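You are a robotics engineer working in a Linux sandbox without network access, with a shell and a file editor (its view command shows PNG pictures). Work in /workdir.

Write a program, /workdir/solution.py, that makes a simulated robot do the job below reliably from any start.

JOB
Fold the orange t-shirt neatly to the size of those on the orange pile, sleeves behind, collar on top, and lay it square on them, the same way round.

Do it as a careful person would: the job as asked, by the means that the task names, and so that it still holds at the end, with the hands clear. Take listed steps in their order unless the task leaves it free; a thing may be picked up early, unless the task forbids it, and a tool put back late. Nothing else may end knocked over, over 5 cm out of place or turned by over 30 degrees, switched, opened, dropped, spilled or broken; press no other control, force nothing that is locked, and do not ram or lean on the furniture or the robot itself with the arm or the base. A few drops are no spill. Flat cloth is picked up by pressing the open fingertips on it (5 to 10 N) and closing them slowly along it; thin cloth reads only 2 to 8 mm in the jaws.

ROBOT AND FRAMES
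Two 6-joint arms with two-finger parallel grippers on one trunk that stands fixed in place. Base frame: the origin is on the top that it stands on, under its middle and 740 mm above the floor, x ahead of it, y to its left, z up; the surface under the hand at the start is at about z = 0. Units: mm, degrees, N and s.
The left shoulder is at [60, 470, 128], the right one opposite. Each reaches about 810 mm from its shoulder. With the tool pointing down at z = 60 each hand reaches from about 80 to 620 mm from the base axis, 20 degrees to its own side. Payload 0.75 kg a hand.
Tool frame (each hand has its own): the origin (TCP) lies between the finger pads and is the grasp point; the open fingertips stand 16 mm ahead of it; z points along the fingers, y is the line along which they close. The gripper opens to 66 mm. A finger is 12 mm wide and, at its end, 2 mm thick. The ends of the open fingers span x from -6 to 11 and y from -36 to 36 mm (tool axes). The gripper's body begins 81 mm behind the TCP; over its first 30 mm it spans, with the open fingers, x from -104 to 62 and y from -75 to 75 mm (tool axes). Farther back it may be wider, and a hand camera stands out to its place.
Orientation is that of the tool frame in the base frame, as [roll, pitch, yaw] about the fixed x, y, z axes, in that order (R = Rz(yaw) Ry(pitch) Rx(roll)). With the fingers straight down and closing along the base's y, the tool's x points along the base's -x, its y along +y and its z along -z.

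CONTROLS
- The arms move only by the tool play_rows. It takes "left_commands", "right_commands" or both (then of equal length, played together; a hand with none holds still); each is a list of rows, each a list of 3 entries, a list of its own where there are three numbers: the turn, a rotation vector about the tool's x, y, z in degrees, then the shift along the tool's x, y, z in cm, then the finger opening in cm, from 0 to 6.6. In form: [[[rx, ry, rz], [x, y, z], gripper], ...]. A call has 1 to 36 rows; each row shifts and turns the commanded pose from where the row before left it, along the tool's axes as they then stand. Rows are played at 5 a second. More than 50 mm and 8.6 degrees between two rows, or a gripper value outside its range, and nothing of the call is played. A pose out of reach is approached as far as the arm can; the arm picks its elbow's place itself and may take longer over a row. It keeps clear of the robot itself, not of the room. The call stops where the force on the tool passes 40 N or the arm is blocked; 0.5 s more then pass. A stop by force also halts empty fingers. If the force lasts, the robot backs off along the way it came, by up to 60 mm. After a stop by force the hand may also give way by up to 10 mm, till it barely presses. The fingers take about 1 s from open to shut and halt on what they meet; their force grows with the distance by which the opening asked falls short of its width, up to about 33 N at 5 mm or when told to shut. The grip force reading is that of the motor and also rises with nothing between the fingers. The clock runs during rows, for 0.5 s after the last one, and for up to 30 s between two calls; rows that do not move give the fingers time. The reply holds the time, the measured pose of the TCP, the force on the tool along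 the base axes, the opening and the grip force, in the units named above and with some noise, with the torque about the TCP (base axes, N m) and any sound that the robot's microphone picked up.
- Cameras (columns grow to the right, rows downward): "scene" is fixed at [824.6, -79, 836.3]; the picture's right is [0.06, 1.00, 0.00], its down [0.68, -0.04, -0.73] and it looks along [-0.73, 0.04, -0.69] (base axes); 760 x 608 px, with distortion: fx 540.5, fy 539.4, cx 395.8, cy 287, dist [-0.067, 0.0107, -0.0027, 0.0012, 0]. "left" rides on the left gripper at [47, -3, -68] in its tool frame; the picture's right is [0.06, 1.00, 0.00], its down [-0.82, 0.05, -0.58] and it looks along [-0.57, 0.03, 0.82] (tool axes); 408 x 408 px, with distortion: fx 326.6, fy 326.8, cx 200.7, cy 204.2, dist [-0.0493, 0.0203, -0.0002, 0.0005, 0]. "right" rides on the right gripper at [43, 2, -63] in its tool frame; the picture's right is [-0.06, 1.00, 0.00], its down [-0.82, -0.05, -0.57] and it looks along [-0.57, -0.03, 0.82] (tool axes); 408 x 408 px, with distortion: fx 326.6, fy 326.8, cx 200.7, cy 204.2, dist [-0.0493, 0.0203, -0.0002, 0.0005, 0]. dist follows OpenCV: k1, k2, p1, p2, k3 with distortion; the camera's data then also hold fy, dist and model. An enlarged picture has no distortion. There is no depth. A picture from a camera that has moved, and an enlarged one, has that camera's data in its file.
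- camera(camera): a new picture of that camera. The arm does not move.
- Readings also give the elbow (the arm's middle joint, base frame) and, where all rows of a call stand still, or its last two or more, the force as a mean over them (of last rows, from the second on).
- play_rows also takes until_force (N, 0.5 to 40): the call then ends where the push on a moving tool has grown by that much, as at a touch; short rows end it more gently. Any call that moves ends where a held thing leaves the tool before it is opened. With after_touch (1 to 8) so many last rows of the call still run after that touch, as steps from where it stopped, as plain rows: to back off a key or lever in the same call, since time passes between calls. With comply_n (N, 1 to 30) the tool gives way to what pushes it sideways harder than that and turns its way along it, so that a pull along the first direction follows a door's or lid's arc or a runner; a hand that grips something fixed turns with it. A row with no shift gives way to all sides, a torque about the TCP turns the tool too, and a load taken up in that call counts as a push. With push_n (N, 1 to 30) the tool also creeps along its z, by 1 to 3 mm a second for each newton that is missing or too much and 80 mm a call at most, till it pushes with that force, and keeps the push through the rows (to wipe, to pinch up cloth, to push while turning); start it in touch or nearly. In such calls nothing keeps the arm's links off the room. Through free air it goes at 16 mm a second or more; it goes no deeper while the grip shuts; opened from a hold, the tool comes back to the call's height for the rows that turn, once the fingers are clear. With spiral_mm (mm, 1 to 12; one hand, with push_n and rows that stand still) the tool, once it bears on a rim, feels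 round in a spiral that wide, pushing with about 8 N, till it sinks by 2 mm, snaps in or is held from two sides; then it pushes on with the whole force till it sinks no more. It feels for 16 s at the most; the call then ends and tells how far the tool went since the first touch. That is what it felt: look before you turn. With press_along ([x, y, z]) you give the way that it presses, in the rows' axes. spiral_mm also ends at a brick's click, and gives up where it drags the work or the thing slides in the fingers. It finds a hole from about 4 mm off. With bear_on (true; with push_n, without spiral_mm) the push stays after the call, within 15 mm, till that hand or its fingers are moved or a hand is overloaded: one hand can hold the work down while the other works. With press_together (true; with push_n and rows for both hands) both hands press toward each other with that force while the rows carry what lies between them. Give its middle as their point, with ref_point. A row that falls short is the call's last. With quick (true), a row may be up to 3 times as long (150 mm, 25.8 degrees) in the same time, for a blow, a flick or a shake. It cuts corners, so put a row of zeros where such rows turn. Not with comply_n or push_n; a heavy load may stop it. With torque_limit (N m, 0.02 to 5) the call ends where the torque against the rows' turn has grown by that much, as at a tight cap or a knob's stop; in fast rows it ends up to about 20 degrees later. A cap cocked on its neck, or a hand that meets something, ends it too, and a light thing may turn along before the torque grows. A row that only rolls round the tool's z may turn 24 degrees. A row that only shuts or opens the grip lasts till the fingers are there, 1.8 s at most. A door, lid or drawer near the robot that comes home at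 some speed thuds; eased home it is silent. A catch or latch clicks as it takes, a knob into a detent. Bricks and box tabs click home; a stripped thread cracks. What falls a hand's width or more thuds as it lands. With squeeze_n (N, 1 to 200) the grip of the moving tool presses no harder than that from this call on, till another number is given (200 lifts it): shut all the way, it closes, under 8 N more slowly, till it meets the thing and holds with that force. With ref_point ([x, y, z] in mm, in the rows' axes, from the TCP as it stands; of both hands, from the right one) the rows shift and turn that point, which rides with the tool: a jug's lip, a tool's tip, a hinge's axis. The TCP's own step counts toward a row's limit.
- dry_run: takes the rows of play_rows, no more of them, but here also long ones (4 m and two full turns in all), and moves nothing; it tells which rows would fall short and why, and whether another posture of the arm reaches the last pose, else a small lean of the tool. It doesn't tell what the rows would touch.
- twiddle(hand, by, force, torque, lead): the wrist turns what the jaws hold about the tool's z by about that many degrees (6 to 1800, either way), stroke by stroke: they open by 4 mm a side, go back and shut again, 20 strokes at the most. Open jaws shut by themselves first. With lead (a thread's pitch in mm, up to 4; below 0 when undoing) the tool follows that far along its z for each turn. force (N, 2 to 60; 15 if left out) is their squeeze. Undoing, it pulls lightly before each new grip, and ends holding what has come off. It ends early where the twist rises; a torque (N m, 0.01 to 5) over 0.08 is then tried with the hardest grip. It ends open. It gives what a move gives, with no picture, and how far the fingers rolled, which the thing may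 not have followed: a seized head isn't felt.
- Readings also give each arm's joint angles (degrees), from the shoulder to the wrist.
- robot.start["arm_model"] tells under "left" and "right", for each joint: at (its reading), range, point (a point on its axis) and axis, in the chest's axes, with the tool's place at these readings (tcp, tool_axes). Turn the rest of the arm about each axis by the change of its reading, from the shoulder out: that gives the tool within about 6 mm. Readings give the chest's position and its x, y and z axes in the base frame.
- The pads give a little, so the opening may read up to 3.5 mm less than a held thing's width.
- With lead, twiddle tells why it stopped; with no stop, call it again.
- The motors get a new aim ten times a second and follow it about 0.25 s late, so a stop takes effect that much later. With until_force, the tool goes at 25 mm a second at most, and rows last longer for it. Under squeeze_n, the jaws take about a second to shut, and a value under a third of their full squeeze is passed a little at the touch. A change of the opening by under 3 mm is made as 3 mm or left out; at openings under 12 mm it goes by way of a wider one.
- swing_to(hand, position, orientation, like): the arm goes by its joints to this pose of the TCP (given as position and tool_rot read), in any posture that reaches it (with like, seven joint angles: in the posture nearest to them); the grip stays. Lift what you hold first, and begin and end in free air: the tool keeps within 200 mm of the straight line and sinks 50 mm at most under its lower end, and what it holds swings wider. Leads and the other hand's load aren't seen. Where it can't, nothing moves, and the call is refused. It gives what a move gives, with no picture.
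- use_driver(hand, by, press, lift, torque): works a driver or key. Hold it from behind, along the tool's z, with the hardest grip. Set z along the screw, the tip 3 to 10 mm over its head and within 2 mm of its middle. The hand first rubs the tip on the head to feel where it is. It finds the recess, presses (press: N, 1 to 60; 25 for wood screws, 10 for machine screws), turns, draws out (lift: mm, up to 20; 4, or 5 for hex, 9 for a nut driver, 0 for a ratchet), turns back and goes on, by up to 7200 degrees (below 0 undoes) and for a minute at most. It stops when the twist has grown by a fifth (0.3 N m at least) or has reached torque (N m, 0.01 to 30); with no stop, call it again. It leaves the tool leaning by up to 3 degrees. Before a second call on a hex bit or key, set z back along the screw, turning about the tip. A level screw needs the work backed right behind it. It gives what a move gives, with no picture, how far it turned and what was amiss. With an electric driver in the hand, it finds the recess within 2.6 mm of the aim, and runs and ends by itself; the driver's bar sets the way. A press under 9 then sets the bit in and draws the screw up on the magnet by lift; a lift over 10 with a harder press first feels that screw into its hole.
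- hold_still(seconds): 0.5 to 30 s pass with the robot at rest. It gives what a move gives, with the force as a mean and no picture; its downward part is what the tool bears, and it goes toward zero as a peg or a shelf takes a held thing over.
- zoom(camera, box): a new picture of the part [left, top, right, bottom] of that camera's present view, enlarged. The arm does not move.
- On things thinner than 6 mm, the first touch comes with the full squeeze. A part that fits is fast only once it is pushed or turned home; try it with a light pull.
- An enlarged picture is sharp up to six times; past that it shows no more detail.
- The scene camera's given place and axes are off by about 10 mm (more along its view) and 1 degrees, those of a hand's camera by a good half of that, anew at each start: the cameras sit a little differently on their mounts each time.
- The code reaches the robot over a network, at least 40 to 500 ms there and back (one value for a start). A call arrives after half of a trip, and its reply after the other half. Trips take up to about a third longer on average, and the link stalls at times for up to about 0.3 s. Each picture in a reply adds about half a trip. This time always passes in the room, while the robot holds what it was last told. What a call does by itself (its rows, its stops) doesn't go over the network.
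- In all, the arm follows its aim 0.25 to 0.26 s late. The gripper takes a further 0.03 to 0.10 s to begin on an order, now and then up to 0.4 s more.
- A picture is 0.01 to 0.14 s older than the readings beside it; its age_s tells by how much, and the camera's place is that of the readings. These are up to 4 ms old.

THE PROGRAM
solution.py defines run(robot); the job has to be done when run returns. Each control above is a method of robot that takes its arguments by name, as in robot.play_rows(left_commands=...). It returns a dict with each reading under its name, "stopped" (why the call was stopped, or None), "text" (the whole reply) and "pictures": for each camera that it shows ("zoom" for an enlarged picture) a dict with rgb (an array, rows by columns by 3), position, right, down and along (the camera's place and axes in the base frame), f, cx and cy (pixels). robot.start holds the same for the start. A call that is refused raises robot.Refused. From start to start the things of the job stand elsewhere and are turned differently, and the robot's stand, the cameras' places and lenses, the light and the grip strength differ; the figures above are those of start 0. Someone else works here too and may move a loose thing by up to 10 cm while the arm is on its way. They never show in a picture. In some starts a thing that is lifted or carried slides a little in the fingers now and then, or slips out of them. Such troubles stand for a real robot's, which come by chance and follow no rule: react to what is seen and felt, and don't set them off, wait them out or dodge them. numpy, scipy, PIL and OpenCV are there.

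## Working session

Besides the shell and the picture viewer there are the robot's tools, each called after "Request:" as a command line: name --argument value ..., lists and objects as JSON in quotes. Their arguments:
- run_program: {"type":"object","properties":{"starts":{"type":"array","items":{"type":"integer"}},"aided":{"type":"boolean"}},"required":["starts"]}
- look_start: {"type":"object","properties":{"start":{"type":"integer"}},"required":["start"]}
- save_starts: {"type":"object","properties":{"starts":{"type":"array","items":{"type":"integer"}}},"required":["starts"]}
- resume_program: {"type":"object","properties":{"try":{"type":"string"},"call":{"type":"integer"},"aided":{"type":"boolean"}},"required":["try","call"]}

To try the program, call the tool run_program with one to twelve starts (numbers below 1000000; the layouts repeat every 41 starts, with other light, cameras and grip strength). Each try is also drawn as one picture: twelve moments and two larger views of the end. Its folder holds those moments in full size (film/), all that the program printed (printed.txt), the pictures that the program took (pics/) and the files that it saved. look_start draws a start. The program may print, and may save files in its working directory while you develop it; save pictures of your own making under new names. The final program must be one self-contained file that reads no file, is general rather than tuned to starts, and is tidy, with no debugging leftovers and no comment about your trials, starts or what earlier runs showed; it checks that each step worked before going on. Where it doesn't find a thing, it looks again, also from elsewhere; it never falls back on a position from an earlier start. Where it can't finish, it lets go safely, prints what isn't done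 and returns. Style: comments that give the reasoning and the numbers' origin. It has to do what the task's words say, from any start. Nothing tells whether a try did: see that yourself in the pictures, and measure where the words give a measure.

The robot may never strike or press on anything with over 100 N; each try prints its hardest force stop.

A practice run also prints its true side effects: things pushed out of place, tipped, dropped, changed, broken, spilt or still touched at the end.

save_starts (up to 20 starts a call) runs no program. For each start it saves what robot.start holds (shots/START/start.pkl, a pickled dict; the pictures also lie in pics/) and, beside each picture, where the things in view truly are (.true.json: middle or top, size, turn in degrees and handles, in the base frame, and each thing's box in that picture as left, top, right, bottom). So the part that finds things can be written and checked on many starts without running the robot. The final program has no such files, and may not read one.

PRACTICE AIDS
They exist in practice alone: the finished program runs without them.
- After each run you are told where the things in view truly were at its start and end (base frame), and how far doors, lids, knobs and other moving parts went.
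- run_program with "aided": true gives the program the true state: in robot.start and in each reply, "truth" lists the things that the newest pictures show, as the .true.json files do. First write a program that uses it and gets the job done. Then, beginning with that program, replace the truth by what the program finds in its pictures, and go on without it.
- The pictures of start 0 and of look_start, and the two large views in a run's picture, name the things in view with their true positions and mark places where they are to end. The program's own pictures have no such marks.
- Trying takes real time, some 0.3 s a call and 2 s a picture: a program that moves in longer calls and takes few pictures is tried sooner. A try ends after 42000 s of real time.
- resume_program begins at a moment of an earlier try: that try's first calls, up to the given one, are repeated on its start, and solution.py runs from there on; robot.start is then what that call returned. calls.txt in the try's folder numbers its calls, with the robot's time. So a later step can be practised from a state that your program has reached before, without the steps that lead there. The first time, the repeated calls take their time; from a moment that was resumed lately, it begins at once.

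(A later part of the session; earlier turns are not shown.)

```bash
cd /workdir; ls dev; wc -l dev/*.py; cat dev/build.sh
```

```text
a.py
big.py
build.sh
c.py
d.py
e8.py
e8lib.py
e9.py
f.py
fake.py
fits.py
g.py
k.py
lib0.py
log.txt
looks.py
m.py
old
p.py
r.py
res.sh
s.py
sc.py
t7.py
v.py
vis0.py
y.py
z.py
   199 dev/a.py
    28 dev/big.py
    82 dev/c.py
    18 dev/d.py
    95 dev/e8.py
    61 dev/e8lib.py
    59 dev/e9.py
    88 dev/f.py
    21 dev/fake.py
    23 dev/fits.py
   137 dev/g.py
   269 dev/k.py
    96 dev/lib0.py
    28 dev/looks.py
    73 dev/m.py
    87 dev/p.py
    19 dev/r.py
   110 dev/s.py
    11 dev/sc.py
     4 dev/t7.py
   198 dev/v.py
    35 dev/vis0.py
   109 dev/y.py
   176 dev/z.py
  2026 total
#!/bin/bash
# usage: build.sh files...   (concatenates into solution.py)
cd /workdir/dev; cat "$@" > ../solution.py; python -m py_compile ../solution.py && wc -l ../solution.py
```

```bash
cd /workdir/dev; cat k.py v.py
```

```text
import cv2
import numpy as np
from scipy import ndimage
from scipy.optimize import least_squares, minimize
from scipy.spatial.transform import Rotation
import pickle, time  #D
_log = open('log.txt', 'a')  #D
np.set_printoptions(precision=1, suppress=True, linewidth=200)  #D
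def log(*a): print(*a, file=_log, flush=True)  #D
def dump(name, x): pickle.dump(x, open(name + '.pkl', 'wb'))  #D

# ---------------------------------------------------------------------------
# The arms
# ---------------------------------------------------------------------------

HANDS = ('left', 'right')
SIDE = {'left': 1, 'right': -1}
SHOULDER = {hand: np.array([60.0, 470.0 * SIDE[hand], 128.0]) for hand in HANDS}
# Link lengths, the upper arm's kink and the joint ranges, as in arm_model.
UPPER_ARM, FOREARM, HAND, KINK = 305.9, 300.0, 199.7, 11.2
# The ranges are cut by the 5 degrees that a reading may be off. The elbow stays bent and
# the wrist on one side of straight, so that the arm never passes a singular posture.
JOINT_MIN = np.array([-170.0, -99.0, 24.0, -160.0, 14.0, -169.0])
JOINT_MAX = np.array([170.0, 67.0, 172.0, 160.0, 121.0, 169.0])
FINGERTIP = np.array([2.5, 0.0, 16.0])  # middle of the fingers' ends, tool frame
FULLY_OPEN = 66.0
# Balls (x, y, z, radius; tool frame) round the finger rail, the motor, the camera,
# the wrist and the fingers.
HAND_BALLS = np.array([[0, 55, -100, 28], [0, -55, -100, 28], [-72, 0, -100, 36], [42, 0, -82, 28],
                       [0, 0, -120, 42], [0, 0, -195, 45], [0, 0, -40, 30]], float)
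ARM_BALL = 36.0
BALL_RADII = np.r_[HAND_BALLS[:, 3], np.full(5, ARM_BALL)]
POLE_RADIUS = 28.0        # the trunk, a pole on the base axis
POLE_FOOT_RADIUS = 50.0
POLE_HEAD = (540.0, 95.0)  # above this height its head stands out this far
ARM_FOOT_RADIUS = 120.0
ROOM_HALF_WIDTH = 535.0   # a wall may stand just beyond either arm's foot
# From and to which y the room is known to be free; it grows where the pile lies farther out.
FREE_Y = np.array([-ROOM_HALF_WIDTH, ROOM_HALF_WIDTH])
ROW_MM, ROW_DEGREES = 48.0, 8.3  # just under what play_rows allows for a row


def turn(axis, degrees):
    """Rotation matrices about the x (0), y (1) or z (2) axis."""
    angle = np.radians(np.asarray(degrees, float))
    i, j = (axis + 1) % 3, (axis + 2) % 3
    matrix = np.zeros(angle.shape + (3, 3))
    matrix[..., axis, axis] = 1
    matrix[..., i, i] = matrix[..., j, j] = np.cos(angle)
    matrix[..., j, i] = np.sin(angle)
    matrix[..., i, j] = -np.sin(angle)
    return matrix


def unit(vector):
    return vector / np.linalg.norm(vector, axis=-1, keepdims=True)


def heading(vector):
    return np.degrees(np.arctan2(vector[1], vector[0]))


def toward(degrees):
    return np.array([np.cos(np.radians(degrees)), np.sin(np.radians(degrees))])


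def left_of(vector):
    return np.array([-vector[1], vector[0]])


def wrap(degrees):
    return (degrees + 180) % 360 - 180


def distance(a, b):
    return np.linalg.norm(np.asarray(a, float) - b, axis=-1)


def forward(hand, q):
    """Elbow, wrist, TCP and tool axes for joint angles q (..., 6)."""
    waist = turn(2, q[..., 0])
    elbow = SHOULDER[hand] + UPPER_ARM * (waist @ turn(1, q[..., 1] + KINK))[..., 2]
    forearm = waist @ turn(1, q[..., 1] + q[..., 2])
    wrist = elbow + FOREARM * forearm[..., 2]
    axes = forearm @ turn(2, q[..., 3]) @ turn(1, q[..., 4]) @ turn(2, q[..., 5])
    return elbow, wrist, wrist + HAND * axes[..., 2], axes


def inverse(hand, tcp, axes):
    """Joint angles for tool poses; out of reach they show a straight elbow."""
    wrist = tcp - HAND * axes[..., 2] - SHOULDER[hand]
    span = np.clip(np.linalg.norm(wrist, axis=-1), 20, UPPER_ARM + FOREARM - 1e-6)
    waist = np.degrees(np.arctan2(wrist[..., 1], wrist[..., 0]))
    upper = np.degrees(np.arctan2(np.hypot(wrist[..., 0], wrist[..., 1]), wrist[..., 2])
                       - np.arccos((UPPER_ARM**2 + span**2 - FOREARM**2) / (2 * UPPER_ARM * span)))
    bend = np.degrees(np.arccos((span**2 - UPPER_ARM**2 - FOREARM**2) / (2 * UPPER_ARM * FOREARM)))
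    rest = np.swapaxes(turn(2, waist) @ turn(1, upper + bend), -1, -2) @ axes
    wrist_angles = np.degrees([np.arctan2(rest[..., 1, 2], rest[..., 0, 2]),
                               np.arccos(np.clip(rest[..., 2, 2], -1, 1)),
                               np.arctan2(rest[..., 2, 1], -rest[..., 2, 0])])
    return np.stack([waist, upper - KINK, bend + KINK, *wrist_angles], -1)


def fingertip(hand, q):
    _, _, tcp, axes = forward(hand, q)
    return tcp + axes @ FINGERTIP


def balls(hand, q):
    """Centres (..., ball, 3) of the balls that stand for the hand and the forearm."""
    elbow, wrist, tcp, axes = forward(hand, q)
    on_hand = tcp[..., None, :] + HAND_BALLS[:, :3] @ np.swapaxes(axes, -1, -2)
    on_arm = elbow[..., None, :] + np.linspace(0, 0.8, 5)[:, None] * (wrist - elbow)[..., None, :]
    return np.concatenate([on_hand, on_arm], -2)


def allowed(hand, q, leeway=0.0):
    """Within the joint ranges and clear of the pole, the arm's foot, the table and the walls."""
    centres = balls(hand, q)
    x, y, z = np.moveaxis(centres, -1, 0)
    pole = np.where(z + BALL_RADII > POLE_HEAD[0], POLE_HEAD[1], POLE_RADIUS)
    foot = np.hypot(x - SHOULDER[hand][0], y - SHOULDER[hand][1])
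    return (((q >= JOINT_MIN) & (q <= JOINT_MAX)).all(-1)
            & (np.hypot(x, y) > pole + BALL_RADII + 12).all(-1)
            & ((y - BALL_RADII > FREE_Y[0] - leeway) & (y + BALL_RADII < FREE_Y[1] + leeway)).all(-1)
            & (foot > 85 + BALL_RADII)[..., :len(HAND_BALLS)].all(-1)
            & (z > BALL_RADII + 6)[..., :len(HAND_BALLS) - 1].all(-1))


def apart(q_left, q_right):
    """Whether the two arms stay clear of each other."""
    gaps = distance(balls('left', q_left)[..., :, None, :], balls('right', q_right)[..., None, :, :])
    return (gaps > BALL_RADII[:, None] + BALL_RADII + 12).all((-1, -2))


def tool_axes(yaw, lean=0.0, tilt=0.0):
    """Fingers down, closing across the heading yaw; lean swings them toward that heading
    (the fingertips stay level), tilt to its left."""
    return turn(2, yaw) @ turn(0, tilt) @ turn(1, -np.asarray(lean, float)) @ np.diag([-1.0, 1.0, -1.0])


def posture(hand, tip, yaw, level=False, lean=0.0, tilt=0.0):
    """Joint angles that put the fingertips at tip, as near to the given lean and tilt as the
    arm allows, or None. With level, the tilt is kept exactly."""
    leans, tilts = np.meshgrid(np.arange(-55.0, 56, 5) if level else np.arange(-80.0, 81, 5),
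                               [0.0] if level else np.arange(-70.0, 71, 7))
    leans, tilts = leans.ravel(), tilts.ravel()
    axes = tool_axes(yaw, leans, tilt + tilts)
    q = inverse(hand, tip - axes @ FINGERTIP, axes)
    # A nearly straight elbow follows poorly, so some lean is the smaller evil.
    cost = (leans - lean)**2 + 2 * tilts**2 + 2 * np.maximum(42 - q[:, 2], 0)**2
    within = np.nonzero(((q >= JOINT_MIN) & (q <= JOINT_MAX)).all(1))[0]
    good = within[allowed(hand, q[within])]
    return q[good[np.argmin(cost[good])]] if len(good) else None


def between(q_from, q_to, count=12):
    return q_from + np.linspace(0, 1, count + 1)[1:, None] * (q_to - q_from)


class Blocked(Exception):
    """A move was stopped or fell short."""


class Arms:
    """Moves the arms by true joint angles: the readings plus the offsets from calibration."""

    def __init__(self, robot):
        self.robot = robot
        self.reply = robot.start
        self.offset = {hand: np.zeros(6) for hand in HANDS}
        self.commanded = {hand: self.read_pose(hand) for hand in HANDS}
        self.opening = {hand: min(FULLY_OPEN, robot.start[hand + '_width']) for hand in HANDS}
        self.holding = set()
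        self.park = {hand: posture(hand, np.array([300.0, 420.0 * SIDE[hand], 270.0]), 0.0) for hand in HANDS}

    def read_pose(self, hand):
        return (np.array(self.reply[hand + '_position'], float),
                Rotation.from_euler('xyz', self.reply[hand + '_tool_rot'], degrees=True).as_matrix())

    def read_joints(self, hand):
        # The pose is read more finely than the joint angles are.
        return inverse(hand, *self.read_pose(hand))

    def joints(self, hand):
        return self.read_joints(hand) + self.offset[hand]

    def aim(self, hand):
        return inverse(hand, *self.commanded[hand]) + self.offset[hand]

    def tip(self, hand):
        return fingertip(hand, self.joints(hand))

    def width(self, hand):
        return self.reply[hand + '_width']

    def play(self, steps, quick=False):
        """steps: a list of (aims, opening, pace). aims gives some hands joint angles, opening
        is in mm for these hands (None keeps it) and pace is the longest shift of a row."""
        hands = [hand for hand in HANDS if any(hand in aims for aims, _, _ in steps)]
        now = {hand: self.aim(hand) for hand in hands}
        poses = {hand: [self.commanded[hand]] for hand in hands}
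        openings = {hand: [] for hand in hands}
        scale = 3 if quick else 1
        for aims, opening, pace in steps:
            goal = {**now, **aims}
            count = max(self._row_count(hand, now[hand], goal[hand], min(pace, ROW_MM * scale), ROW_DEGREES * scale)
                        for hand in hands)
            for hand in hands:
                if opening is not None and hand in aims:
                    self.opening[hand] = opening
                _, _, tcp, axes = forward(hand, between(now[hand], goal[hand], count) - self.offset[hand])
                poses[hand] += zip(tcp, axes)
                openings[hand] += [self.opening[hand]] * count
            now = goal
        total = len(openings[hands[0]])
        for first in range(0, total, 36):
            last = min(first + 36, total)
            rows = {hand + '_commands': [self._row(poses[hand][i], poses[hand][i + 1], openings[hand][i])
                                         for i in range(first, last)] for hand in hands}
            t0, c0 = time.time(), self.reply['clock']  #D
            self.reply = self.robot.play_rows(**rows, **({'quick': True} if quick else {}))
            trouble = self.reply['stopped'] or next((key for key in self.reply if 'out of reach' in key), None)
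            for hand in hands:
                self.commanded[hand] = self.read_pose(hand) if trouble else poses[hand][last]
            log('  play t=%.1f rows %d sim %.1f real %.0f' % (self.reply['clock'], last - first, self.reply['clock'] - c0, time.time() - t0), *['%s tip %s err %s F %s w %.1f/%.0f' % (h[0], self.tip(h), self.read_pose(h)[0] - poses[h][last][0], np.array(self.reply[h + '_force']), self.width(h), self.reply[h + '_finger_force']) for h in hands])  #D
            if trouble:
                log('TROUBLE', trouble, self.reply.get(trouble))  #D
                raise Blocked(trouble)

    @staticmethod
    def _row_count(hand, q_from, q_to, mm, degrees):
        parts = 8
        _, _, tcp, axes = forward(hand, np.vstack([q_from, between(q_from, q_to, parts)]))
        shifts = distance(tcp[1:], tcp[:-1])
        turns = np.degrees(Rotation.from_matrix(np.swapaxes(axes[:-1], 1, 2) @ axes[1:]).magnitude())
        return max(1, int(np.ceil(parts * max(shifts.max() / mm, turns.max() / degrees))))

    @staticmethod
    def _row(before, after, opening):
        turned = Rotation.from_matrix(before[1].T @ after[1]).as_rotvec(degrees=True)
        shift = before[1].T @ (after[0] - before[0])
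        return [turned.tolist(), (shift / 10).tolist(), float(opening) / 10]

    def route(self, hand, goal, floor=110.0):
        """Postures that lead the empty hand to goal, high over the table, or None."""
        start = self.aim(hand)
        others = self.aim('left' if hand == 'right' else 'right')
        lowest = min(floor, fingertip(hand, start)[2] - 8, fingertip(hand, goal)[2] - 8)
        raised = [np.r_[q[0], -12, 75, q[3:]] for q in (start, goal)]
        for stops in ([goal], [raised[1], goal], [*raised, goal], [self.park[hand], goal],
                      [raised[0], self.park[hand], raised[1], goal]):
            path = np.vstack([between(a, b) for a, b in zip([start] + stops, stops)])[1:]
            pair = (path, others) if hand == 'left' else (others, path)
            if allowed(hand, path, leeway=12).all() and apart(*pair).all() and fingertip(hand, path)[:, 2].min() > lowest:
                return stops
        return None

    def travel(self, hand, goal, opening=FULLY_OPEN):
        stops = self.route(hand, goal)
        if stops is None:
            return False
        if len(stops) > 1 or np.abs(goal - self.aim(hand)).max() > 0.5 or opening != self.opening[hand]:
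            self.play([({hand: q}, opening, ROW_MM) for q in stops])
        return True

    def go_park(self, hand):
        if hand not in self.holding and not self.travel(hand, self.park[hand]):
            self.play([({hand: self.park[hand]}, FULLY_OPEN, ROW_MM)])


# ---------------------------------------------------------------------------
# Pictures and the map of the table
# ---------------------------------------------------------------------------

CELL = 2.0                     # mm a map cell
MAP_X, MAP_Y = (-200.0, 780.0), (-720.0, 720.0)
CLOTH_Z = 3.0                  # height of cloth that lies flat
# What the left of the open fingers may hide in a hand's picture, in focal lengths from its middle.
FINGER_SHADOW = np.array([[-0.7, -0.19], [-0.35, -0.32], [-0.26, -0.2], [-0.26, 0.0], [-0.44, 0.7], [-0.7, 0.7]])


def plane_grid(x_range, y_range, cell):
    return np.stack(np.meshgrid(np.arange(*x_range, cell), np.arange(*y_range, cell), indexing='ij'), -1)


GRID = plane_grid(MAP_X, MAP_Y, CELL).astype(np.float32)


def lifted(points, z):
    points = np.asarray(points)
    return np.concatenate([points, np.full(points.shape[:-1] + (1,), z, points.dtype)], -1)


def map_value(image, points):
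    """A map's values at points of the table, interpolated."""
    cells = (np.asarray(points, float) - (MAP_X[0], MAP_Y[0])) / CELL
    return ndimage.map_coordinates(image, np.moveaxis(cells, -1, 0), order=1, mode='nearest', output=float)


def disc(mm):
    size = 2 * int(round(mm / CELL)) + 1
    return cv2.getStructuringElement(cv2.MORPH_ELLIPSE, (size, size))


def grown(mask, mm):
    change = cv2.dilate if mm > 0 else cv2.erode
    return change(mask.astype(np.uint8), disc(abs(mm))) > 0


def signed_distance(mask):
    """Distance in mm to the mask's outline, below 0 inside."""
    inside, outside = (cv2.distanceTransform(m.astype(np.uint8), cv2.DIST_L2, 5) for m in (mask, ~mask))
    return CELL * np.where(mask, 0.5 - inside, outside - 0.5)


def polygon_mask(corners):
    cells = (np.asarray(corners) - (MAP_X[0], MAP_Y[0])) / CELL
    mask = np.zeros(GRID.shape[:2], np.uint8)
    return cv2.fillPoly(mask, [np.round(16 * cells[:, ::-1]).astype(np.int32)], 1, shift=4) > 0


def outline(mask):
    """The points of a mask's outline, in order."""
    contours, _ = cv2.findContours(mask.astype(np.uint8), cv2.RETR_EXTERNAL, cv2.CHAIN_APPROX_NONE)
    cells = max(contours, key=len)[:, 0]
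    return GRID[cells[:, 1], cells[:, 0]].astype(float)


def area(mask):
    return float(mask.sum()) * CELL**2


def is_orange(rgb):
    """By the ratios of the colours, so that neither light nor shade matters. Overexposed, it turns yellow."""
    red, green, blue = np.moveaxis(cv2.GaussianBlur(rgb, (0, 0), 0.8).astype(np.float32), -1, 0)
    return (red - blue > 0.25 * (red + blue) + 5) & (green > 0.4 * red) & (green < np.where(red > 235, 256, 0.88 * red))


def behind_fingers(x, y):
    """Whether the open fingers may hide the direction (x, y, 1) of a hand's camera."""
    edge = np.interp(y, FINGER_SHADOW[1:5, 1], FINGER_SHADOW[1:5, 0])
    top = np.interp(-np.abs(x), FINGER_SHADOW[:2, 0], FINGER_SHADOW[:2, 1])
    return (-np.abs(x) < edge) & (y > top)


class View:
    """A picture with its camera's place, which calibration may correct."""

    def __init__(self, picture, camera, readings):
        self.rgb, self.camera, self.readings = picture['rgb'], camera, readings
        self.focal = np.array([picture['f'], picture.get('fy', picture['f'])])
        self.middle = np.array([picture['cx'], picture['cy']])
        self.bend = np.array(picture.get('dist', np.zeros(5)), float)
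        self.given_position = np.array(picture['position'], float)
        self.given_axes = np.array([picture['right'], picture['down'], picture['along']], float).T
        self.position, self.axes = self.given_position, self.given_axes
        self.joints = dict(readings)

    def corrected(self, errors):
        """The camera's place for its errors: six joint offsets, a turn and a shift on the mount."""
        slip = Rotation.from_rotvec(errors[6:9], degrees=True).as_matrix()
        if self.camera not in HANDS:
            return self.given_position + self.given_axes @ errors[9:], self.given_axes @ slip
        _, _, tcp, axes = forward(self.camera, self.readings[self.camera] + np.array([np.zeros(6), errors[:6]]))
        change = axes[1] @ axes[0].T
        position = tcp[1] + change @ (self.given_position + self.given_axes @ errors[9:] - tcp[0])
        return position, change @ self.given_axes @ slip

    def correct(self, errors):
        self.position, self.axes = self.corrected(errors[self.camera])
        self.joints = {hand: self.readings[hand] + errors[hand][:6] for hand in HANDS}
        return self

    def pixels(self, points):
        """Where points of the room show; far off the picture for those that cannot show."""
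        local = (points - self.position.astype(points.dtype)) @ self.axes.astype(points.dtype)
        depth = np.maximum(local[..., 2], 1)
        x, y = local[..., 0] / depth, local[..., 1] / depth
        k1, k2, p1, p2 = map(float, self.bend[:4])
        r2 = np.minimum(x * x + y * y, 4)
        scale = 1 + k1 * r2 + k2 * r2 * r2
        bent = np.stack([x * scale + 2 * p1 * x * y + p2 * (r2 + 2 * x * x),
                         y * scale + p1 * (r2 + 2 * y * y) + 2 * p2 * x * y], -1)
        return np.where((r2 < 1.5)[..., None], bent * self.focal + self.middle, -1e4).astype(np.float32)

    def sample(self, image, points):
        at = self.pixels(points)
        return cv2.remap(image, at[..., 0], at[..., 1], cv2.INTER_LINEAR)

    def unhidden(self):
        """1 for the pixels that the robot does not cover, else 0."""
        rows, columns = self.rgb.shape[:2]
        clear = np.zeros((rows, columns), np.uint8)
        clear[2:-2, 2:-2] = 1
        if self.camera in HANDS:
            x, y = np.moveaxis((plane_grid((0, columns), (0, rows), 1) - self.middle) / self.focal, -1, 0)
            clear[behind_fingers(x, y).T] = 0
        parts = [([0, 0, z], POLE_RADIUS - 6) for z in range(90, 560, 12)]
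        parts += [([0, 0, z], POLE_FOOT_RADIUS - 8) for z in (30, 60)] + [([0, 0, 620], POLE_HEAD[1])]
        for hand in HANDS:
            elbow = forward(hand, self.joints[hand])[0]
            parts += [(point, ARM_BALL) for point in between(SHOULDER[hand], elbow)]
            parts += [(SHOULDER[hand] - [0, 0, down], 70) for down in (0, 70)]
            if hand != self.camera:
                parts += zip(balls(hand, self.joints[hand]), BALL_RADII + 8)
                parts.append((fingertip(hand, self.joints[hand]), 42))
        for centre, radius in parts:
            centre = np.array(centre, float)
            depth = (centre - self.position) @ self.axes[:, 2]
            at = self.pixels(centre)
            if depth > radius and at[0] > -1e3:
                cv2.circle(clear, (int(at[0]), int(at[1])), int(self.focal[0] * radius / depth), 0, -1)
        return clear


class TableMap:
    """The views laid onto a level plane and averaged; steep and near views count most."""

    def __init__(self, views=(), z=CLOTH_Z, pile=None):
        self.z, self.pile, self.views = z, pile, []
        self.weight = np.zeros(GRID.shape[:2], np.float32)
        self.sums = np.zeros(GRID.shape[:2] + (4,), np.float32)
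        for view in views:
            self.add(view)

    def add(self, view):
        points = lifted(GRID, self.z)
        clear = view.unhidden()
        if self.pile is not None:
            box = view.pixels(self.pile.box(margin=3))
            if box.min() > -1e3:
                cv2.fillConvexPoly(clear, cv2.convexHull(box.astype(np.int32)), 0)
        reach = distance(points, view.position).astype(np.float32)
        weight = (view.sample(clear.astype(np.float32), points) > 0.99) * (
            (view.position[2] - self.z) / reach)**8 * (400 / reach)**2
        layers = np.dstack([view.rgb, is_orange(view.rgb)]).astype(np.float32)
        self.weight += weight
        self.sums += weight[..., None] * view.sample(layers, points)
        self.views.append(view)

    @property
    def known(self):
        return self.weight > 0.01

    @property
    def well_seen(self):
        """Seen from less than about 40 degrees off the vertical."""
        return self.weight > 0.06

    @property
    def colour(self):
        return self.sums[..., :3] / np.maximum(self.weight, 1e-9)[..., None]

    @property
    def orange(self):
        return self.known & (self.sums[..., 3] > 0.5 * self.weight)

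    def far_edge(self):
        """The x at which the light table top ends, at the dark floor or at a dark back rail."""
        grey = np.where(self.known & ~grown(self.orange, 25), self.colour.mean(-1), np.nan)
        grey = grey[:, np.abs(GRID[0, :, 1]) < 340]
        step = int(16 / CELL)
        ratios = grey[step:] / grey[:-step]
        seen = np.isfinite(ratios).sum(1)
        drops = ((ratios < 0.82).sum(1) > 0.5 * seen) & (seen > 30) & (GRID[step:, 0, 0] > 160)
        return float(GRID[step:, 0, 0][drops][0]) if drops.any() else None
```

```bash
cd /workdir/dev; cat c.py y.py p.py s.py
```

```text
# ---------------------------------------------------------------------------
# Calibration: the joint readings are off by some degrees, the cameras sit loosely on their mounts
# ---------------------------------------------------------------------------

CAMERAS = HANDS + ('scene',)
# How large the errors are likely to be: joint offsets and turn on the mount in degrees,
# shift on the mount in mm (most along the view).
ERROR_SIZES = {'left': np.array([1.5, 0.5, 0.5, 3, 1.5, 2.5, 0.4, 0.4, 0.4, 3, 3, 8]),
               'scene': np.array([0, 0, 0, 0, 0, 0, 0.7, 0.7, 0.7, 6, 6, 14])}
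ERROR_SIZES['right'] = ERROR_SIZES['left']
FEATURE_Z, FEATURE_CELL = 35.0, 0.8  # about the height of the heap and the pile


def cloth_features(view, centre):
    """Spots of the cloth's mottle and creases round centre: rough place, ray (camera axes), look."""
    points = lifted(plane_grid((-170, 170), (-170, 170), FEATURE_CELL) + centre, FEATURE_Z)
    # Seen as from above, the same spot looks alike from any side.
    image = view.sample(view.rgb, points)
    cloth = cv2.morphologyEx(is_orange(image).astype(np.uint8), cv2.MORPH_CLOSE, np.ones((41, 41)))
    cloth &= cv2.erode(view.sample(view.unhidden(), points), np.ones((21, 21)))
    if cloth.sum() < 5000:
        return None
    grey = cv2.cvtColor(image, cv2.COLOR_RGB2GRAY)
    sift = cv2.SIFT_create(contrastThreshold=0.008)
    spots = list({spot.pt: spot for spot in sift.detect(grey, cloth) if spot.size > 3.5}.values())
    if len(spots) < 8:
        return None
    for spot in spots:
        spot.angle = 0
    spots, looks = sift.compute(grey, spots)
    places = lifted(points[0, 0, :2] + FEATURE_CELL * np.array([spot.pt[::-1] for spot in spots]), FEATURE_Z)
    return places, unit(places - view.position) @ view.axes, np.sqrt(looks / looks.sum(1, keepdims=True))


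def matched_rays(views, centres):
    """Pairs of rays to the same spot: the two views' numbers and the two rays."""
    pairs = []
    for centre in centres:
        features = [(i, found) for i, view in enumerate(views) if (found := cloth_features(view, centre))]
        for n, (i, (places_i, rays_i, looks_i)) in enumerate(features):
            for j, (places_j, rays_j, looks_j) in features[:n]:
                unlike = 2 - 2 * looks_i @ looks_j.T
                unlike[distance(places_i[:, None], places_j) > 80] = 9
                best, ranked = unlike.argmin(1), np.sort(unlike, 1)
                sure = np.nonzero((ranked[:, 0] < np.minimum(0.55 * ranked[:, 1], 0.25))
                                  & (unlike.argmin(0)[best] == np.arange(len(best))))[0]
                if len(sure) >= 6:
                    pairs += [(i, j, rays_i[k], rays_j[best[k]]) for k in sure[::1 + len(sure) // 50]]
    return [np.array(column) for column in zip(*pairs)]


def ray_gaps(poses, first, second, rays_first, rays_second):
    """By how many mm each pair of rays misses, and where it comes closest."""
    positions, axes = (np.array(part) for part in zip(*poses))
    a = np.einsum('nij,nj->ni', axes[first], rays_first)
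    b = np.einsum('nij,nj->ni', axes[second], rays_second)
    across, base = np.cross(a, b), positions[second] - positions[first]
    sine = np.linalg.norm(across, axis=1) + 1e-6
    along = (np.cross(base, b) * across).sum(1) / sine**2
    return (base * across).sum(1) / sine, positions[first] + along[:, None] * a


def fit_errors(views, pairs):
    """The cameras' errors that make the rays meet, and the gaps that remain."""
    def unpack(sizes):
        return {camera: ERROR_SIZES[camera] * part for camera, part in zip(CAMERAS, sizes.reshape(3, 12))}

    def gaps(sizes):
        errors = unpack(sizes)
        return ray_gaps([view.corrected(errors[view.camera]) for view in views], *pairs)[0]

    def misfit(sizes, tolerance):
        # False matches must not pull, so large gaps count less and less.
        gap = gaps(sizes) / tolerance
        return np.r_[0.5 * tolerance * np.sign(gap) * np.sqrt(np.log1p(gap**2)), sizes]

    sizes = np.zeros(36)
    for tolerance in (10, 3, 1):
        sizes = least_squares(misfit, sizes, args=(tolerance,), max_nfev=12).x
    return unpack(sizes), np.abs(gaps(sizes))


# ---------------------------------------------------------------------------
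# Looking
# ---------------------------------------------------------------------------

class Outlooks:
    """Many postures in which a hand's camera looks down at the table."""

    def __init__(self, hand, arms, picture):
        tcp, axes = arms.read_pose(hand)
        view = View(picture, hand, {})
        mount, mount_axes = (view.position - tcp) @ axes, axes.T @ view.axes
        x, y, z, bearing, slant, roll = np.random.default_rng(0).uniform(
            (40, -200, 270, 0, 0, 0), (680, 480, 600, 360, 42, 360), (24000, 6)).T
        places = np.c_[x, SIDE[hand] * y, z]
        camera_axes = turn(2, bearing) @ turn(1, 180 - slant) @ turn(2, roll)
        tool = camera_axes @ mount_axes.T
        q = inverse(hand, places - tool @ mount, tool)
        good = np.nonzero((q[:, 2] > 34) & (q[:, 4] > 22) & (np.abs(q[:, 3]) < 85) & (np.abs(q[:, 5]) < 150))[0]
        good = good[allowed(hand, q[good]) & (fingertip(hand, q[good])[:, 2] > 180)]
        self.joints, self.places, self.axes = q[good], places[good], camera_axes[good]

    def quality(self, points):
        """How well each posture shows each point: 0 where hidden, up to 1 from straight above."""
        rays = points - self.places[:, None]
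        x, y, depth = np.moveaxis(rays @ self.axes, -1, 0)
        x, y = x / np.maximum(depth, 1), y / np.maximum(depth, 1)
        # The picture spans 0.62 focal lengths to each side; the rest is left for the pose's errors.
        shown = (np.maximum(np.abs(x), np.abs(y)) < 0.56) & ~behind_fingers(1.15 * x, y + 0.04)
        return shown * (-unit(rays)[..., 2])**2


class Eyes:
    def __init__(self, robot, arms):
        self.robot, self.arms = robot, arms
        self.errors = {camera: np.zeros(12) for camera in CAMERAS}
        self.outlooks = {hand: Outlooks(hand, arms, robot.start['pictures'][hand]) for hand in HANDS}

    def take(self, camera):
        readings = {hand: self.arms.read_joints(hand) for hand in HANDS}
        return View(self.robot.camera(camera=camera)['pictures'][camera], camera, readings).correct(self.errors)

    def take_from(self, hand, q):
        """A picture from this posture, or None if the arm cannot get there."""
        if self.arms.route(hand, q) is None:
            self.arms.go_park(other(hand))
        if not self.arms.travel(hand, q):
            return None
        # The picture is up to 0.14 s older than the camera's place, so the arm has to be at rest.
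        self.arms.play([({hand: q}, None, ROW_MM)])
        return self.take(hand)

    def ranked_outlooks(self, points):
        """(score, hand, posture), best first; a short way there counts a little."""
        points = points[::1 + len(points) // 120]
        found = []
        for hand in sorted(set(HANDS) - self.arms.holding):
            outlooks = self.outlooks[hand]
            shown = outlooks.quality(points).mean(1)
            scores = shown * (1 - np.abs(outlooks.joints - self.arms.aim(hand)).max(1) / 1500)
            found += [(scores[i], hand, outlooks.joints[i]) for i in np.argsort(-scores)[:6] if shown[i] > 0]
        return sorted(found, key=lambda entry: -entry[0])

    def view_of(self, points):
        """A new picture that shows as much of these points as one picture can, or None."""
        for _, hand, q in self.ranked_outlooks(points):
            if view := self.take_from(hand, q):
                return view
        return None

    def fill(self, table, wanted, most):
        """Adds views to the map until the cells that wanted(table) asks for are seen well."""
        for _ in range(most):
            missing = grown(wanted(table) & ~table.well_seen, -4)
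            if area(missing) < 200:
                break
            view = self.view_of(lifted(GRID[missing], table.z))
            if view is None:
                break
            table.add(view)
            if area(missing & table.well_seen) < 0.1 * area(missing):
                break
        return table

    def varied_views(self, hand, centres, count, seed):
        """Views of the cloth from postures as unlike each other as can be, which tells the errors apart."""
        outlooks = self.outlooks[hand]
        ring = np.array([70 * toward(angle) for angle in range(0, 360, 45)])
        shown = [(outlooks.quality(lifted(centre + ring, FEATURE_Z)) > 0.45).all(1)
                 & (distance(outlooks.places, lifted(centre, FEATURE_Z)) < 520) for centre in centres]
        candidates = outlooks.joints[np.any(shown, 0)]
        if not len(candidates):
            return []
        scaled = candidates / (candidates.std(0) + 5)
        chosen = [seed % len(candidates)]
        while len(chosen) < count:
            chosen.append(int(np.argmax(distance(scaled[:, None], scaled[chosen]).min(1))))
        views = []
        while chosen:
            nearest = min(chosen, key=lambda i: np.abs(candidates[i] - self.arms.aim(hand)).max())
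            chosen.remove(nearest)
            views.append(self.take_from(hand, candidates[nearest]))
        self.arms.go_park(hand)
        return [view for view in views if view]


def other(hand):
    return HANDS[hand == 'left']


# ---------------------------------------------------------------------------
# The pile
# ---------------------------------------------------------------------------

SMALLEST_GARMENT = 12000.0  # mm^2 of table that even a tight heap covers


def pieces(mask, neck=0):
    """The mask's garments, largest first, holes filled and parted where thinner than twice neck."""
    mask = ndimage.binary_fill_holes(mask)
    cores, count = ndimage.label(grown(mask, -neck) if neck else mask)
    nearest = ndimage.distance_transform_edt(cores == 0, return_distances=False, return_indices=True)
    owner = cores[tuple(nearest)] * mask
    found = []
    for number in np.nonzero(np.bincount(owner.ravel())[1:] * CELL**2 > SMALLEST_GARMENT)[0] + 1:
        parts, _ = ndimage.label(owner == number)
        found.append(parts == 1 + np.argmax(np.bincount(parts.ravel())[1:]))
    return sorted(found, key=area, reverse=True)


def middle_of(mask):
    return GRID[mask].mean(0).astype(float)


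def print_marks(table, mask):
    """The light and the dark part of the print on a garment."""
    inner = grown(mask, -6) & ~table.orange
    red, blue = table.colour[..., 0], table.colour[..., 2]
    cloth_red = np.median(red[mask])
    return (grown(grown(inner & (blue > 0.7 * cloth_red), -2), 2),
            grown(grown(inner & (red < 0.7 * cloth_red), -2), 2))


class Stack:
    """A folded shirt or a pile of them: a box with its collar toward up."""

    def __init__(self, centre, up, width, length, top):
        self.centre, self.up, self.width, self.length, self.top = centre, up, width, length, top

    @classmethod
    def around(cls, mask, up, top):
        """The box round a mask, squared to its long sides, which run roughly along up."""
        points = outline(mask)
        for _ in range(2):
            along, across = ((points - middle_of(mask)) @ np.array([up, left_of(up)]).T).T
            middle = np.abs(along) < 0.33 * np.ptp(along)
            slopes = [np.polyfit(along[middle & side], across[middle & side], 1)[0] for side in (across > 0, across < 0)]
            up = unit(up + np.mean(slopes) * left_of(up))
        axes = np.array([up, left_of(up)])
        low, high = np.percentile(points @ axes.T, [1, 99], axis=0)
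        return cls((low + high) / 2 @ axes, up, (high - low)[1], (high - low)[0], top)

    def point(self, local):
        return self.centre + local @ np.array([self.up, left_of(self.up)])

    def local(self, points):
        return (points - self.centre) @ np.array([self.up, left_of(self.up)]).T

    def corners(self, margin=0.0):
        reach = np.array([self.up * (self.length / 2 + margin), left_of(self.up) * (self.width / 2 + margin)])
        return self.centre + np.array([[1, 1], [1, -1], [-1, -1], [-1, 1]]) @ reach

    def box(self, margin):
        return np.vstack([lifted(self.corners(margin), z) for z in (0.0, self.top)])


def squareness(mask):
    return area(mask) / np.prod(cv2.minAreaRect(outline(mask).astype(np.float32))[1])


def printed_stack(table, mask):
    """The folded shirt that mask shows, or None. The print's dark part lies nearer to the collar."""
    light, dark = print_marks(table, mask)
    if squareness(mask) < 0.8 or area(light) < 400 or area(dark) < 100:
        return None
    return Stack.around(mask, unit(middle_of(dark) - middle_of(light)), table.z)


def find_pile(table):
    """The pile and the other garments on a map."""
    garments = sorted(pieces(table.orange, neck=35), key=squareness, reverse=True)
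    for number, mask in enumerate(garments):
        if pile := printed_stack(table, mask):
            return pile, garments[:number] + garments[number + 1:]
    return None, garments


# ---------------------------------------------------------------------------
# How the shirt lies
# ---------------------------------------------------------------------------

# Half of the flat shirt's outline, measured on a map: x from the hem to the collar, y across.
HEM, ARMPIT, CUFF_LOW, CUFF_TOP, SHOULDER_SEAM, NECK_SIDE, NECK = HALF_OUTLINE = np.array(
    [[0, 157], [252, 159], [248, 200], [332, 246], [390, 140], [432, 53], [418, 0]], float)
PATTERN = np.vstack([HALF_OUTLINE, HALF_OUTLINE[-2::-1] * (1, -1)])
PATTERN_DISTANCE = signed_distance(polygon_mask(PATTERN))
PATTERN_MIDDLE = middle_of(PATTERN_DISTANCE < 0)


def mirrored(point, side):
    return point * np.array([1, side])


class Lie:
    """The pattern on the table; what would lie beyond a straight fold is turned over it."""

    def __init__(self, x, y, angle, fold_angle=0.0, fold_at=5000.0):
        self.origin, self.angle = np.array([x, y]), angle
        self.up = toward(angle)
        self.axes = np.array([self.up, left_of(self.up)])
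        self.normal, self.fold_at = toward(fold_angle), fold_at
        self.match = 0.0

    def on_pattern(self, points):
        return (points - self.origin) @ self.axes.T + PATTERN_MIDDLE

    def unfolded(self, pattern_points):
        return (pattern_points - PATTERN_MIDDLE) @ self.axes + self.origin

    def beyond(self, points):
        return (points - self.origin) @ self.normal - self.fold_at

    def turned_over(self, points):
        return points - 2 * self.beyond(points)[..., None] * self.normal

    def on_table(self, pattern_points):
        points = self.unfolded(pattern_points)
        return np.where(self.beyond(points)[..., None] > 0, self.turned_over(points), points)

    def layer_distances(self, points):
        return [map_value(PATTERN_DISTANCE, self.on_pattern(at)) for at in (points, self.turned_over(points))]

    def outline_distance(self, points):
        return np.maximum(np.minimum(*self.layer_distances(points)), self.beyond(points))

    def is_free(self, pattern_point):
        """Whether this corner has no other layer over or under it, or lies at the fold's end."""
        point = self.on_table(pattern_point[None])
        return max(self.layer_distances(point))[0] > 12 or abs(self.beyond(point)[0]) < 35


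def fit_lie(mask, guesses):
    """The Lie that matches the mask best, refined from each of the guesses of its numbers."""
    near = grown(mask, 70)[::4, ::4]
    points, seen = GRID[::4, ::4][near].astype(float), signed_distance(mask)[::4, ::4][near]
    lies = []
    for numbers in guesses:
        for band in (25, 8):
            numbers = least_squares(lambda n: np.tanh(Lie(*n).outline_distance(points) / band) - np.tanh(seen / band),
                                    numbers, x_scale='jac', max_nfev=12, diff_step=None).x
        lie = Lie(*numbers)
        covered = lie.outline_distance(points) < 0
        lie.match = (covered & (seen < 0)).sum() / (covered | (seen < 0)).sum()
        lies.append(lie)
    return max(lies, key=lambda lie: lie.match)


def flat_lie(mask):
    return fit_lie(mask, [[*middle_of(mask), angle] for angle in range(0, 360, 45)])


class Folds:
    """The shapes of the pattern folded once in every way, to compare a mask with."""

    def __init__(self):
        # Points behind a fold that runs along the y axis, with the shape's middle at y = 0.
        self.points = plane_grid((-495, 0), (-330, 331), 10).reshape(-1, 2).astype(float)
        self.numbers, shapes = [], []
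        for angle in range(0, 360, 6):
            reach = ((PATTERN - PATTERN_MIDDLE) @ toward(-angle)).max()
            for depth in np.arange(0, reach + 12, 12):
                covered = Lie(-depth, 0, angle, 0, depth).outline_distance(self.points) < 0
                shift = -self.points[covered, 1].mean()
                self.numbers.append((depth, shift, angle))
                shapes.append(Lie(-depth, shift, angle, 0, depth).outline_distance(self.points) < 0)
        self.shapes = np.array(shapes, np.float32)

    def lie(self, mask):
        """A fold shows as a long edge of the mask's hull."""
        hull = cv2.approxPolyDP(cv2.convexHull(outline(mask).astype(np.float32)), 14, True)[:, 0].astype(float)
        edges = sorted(zip(hull, np.roll(hull, -1, 0)), key=lambda edge: -distance(*edge))[:4]
        middle, guesses = middle_of(mask), []
        for a, b in edges:
            normal = left_of(unit(b - a))
            normal *= np.sign((a - middle) @ normal)
            axes = np.array([normal, left_of(normal)])
            foot = middle + normal * np.percentile((outline(mask) - middle) @ normal, 90)
            seen = (map_value(mask, foot + self.points @ axes) > 0.5).astype(np.float32)
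            common = self.shapes @ seen
            matches = common / (self.shapes.sum(1) + seen.sum() - common)
            for n in np.argsort(-matches)[:2]:
                depth, shift, angle = self.numbers[n]
                guesses.append((matches[n], [*(foot + np.array([-depth, shift]) @ axes),
                                             angle + heading(normal), heading(normal), depth]))
        return fit_lie(mask, [numbers for _, numbers in sorted(guesses, key=lambda guess: -guess[0])[:4]])
```

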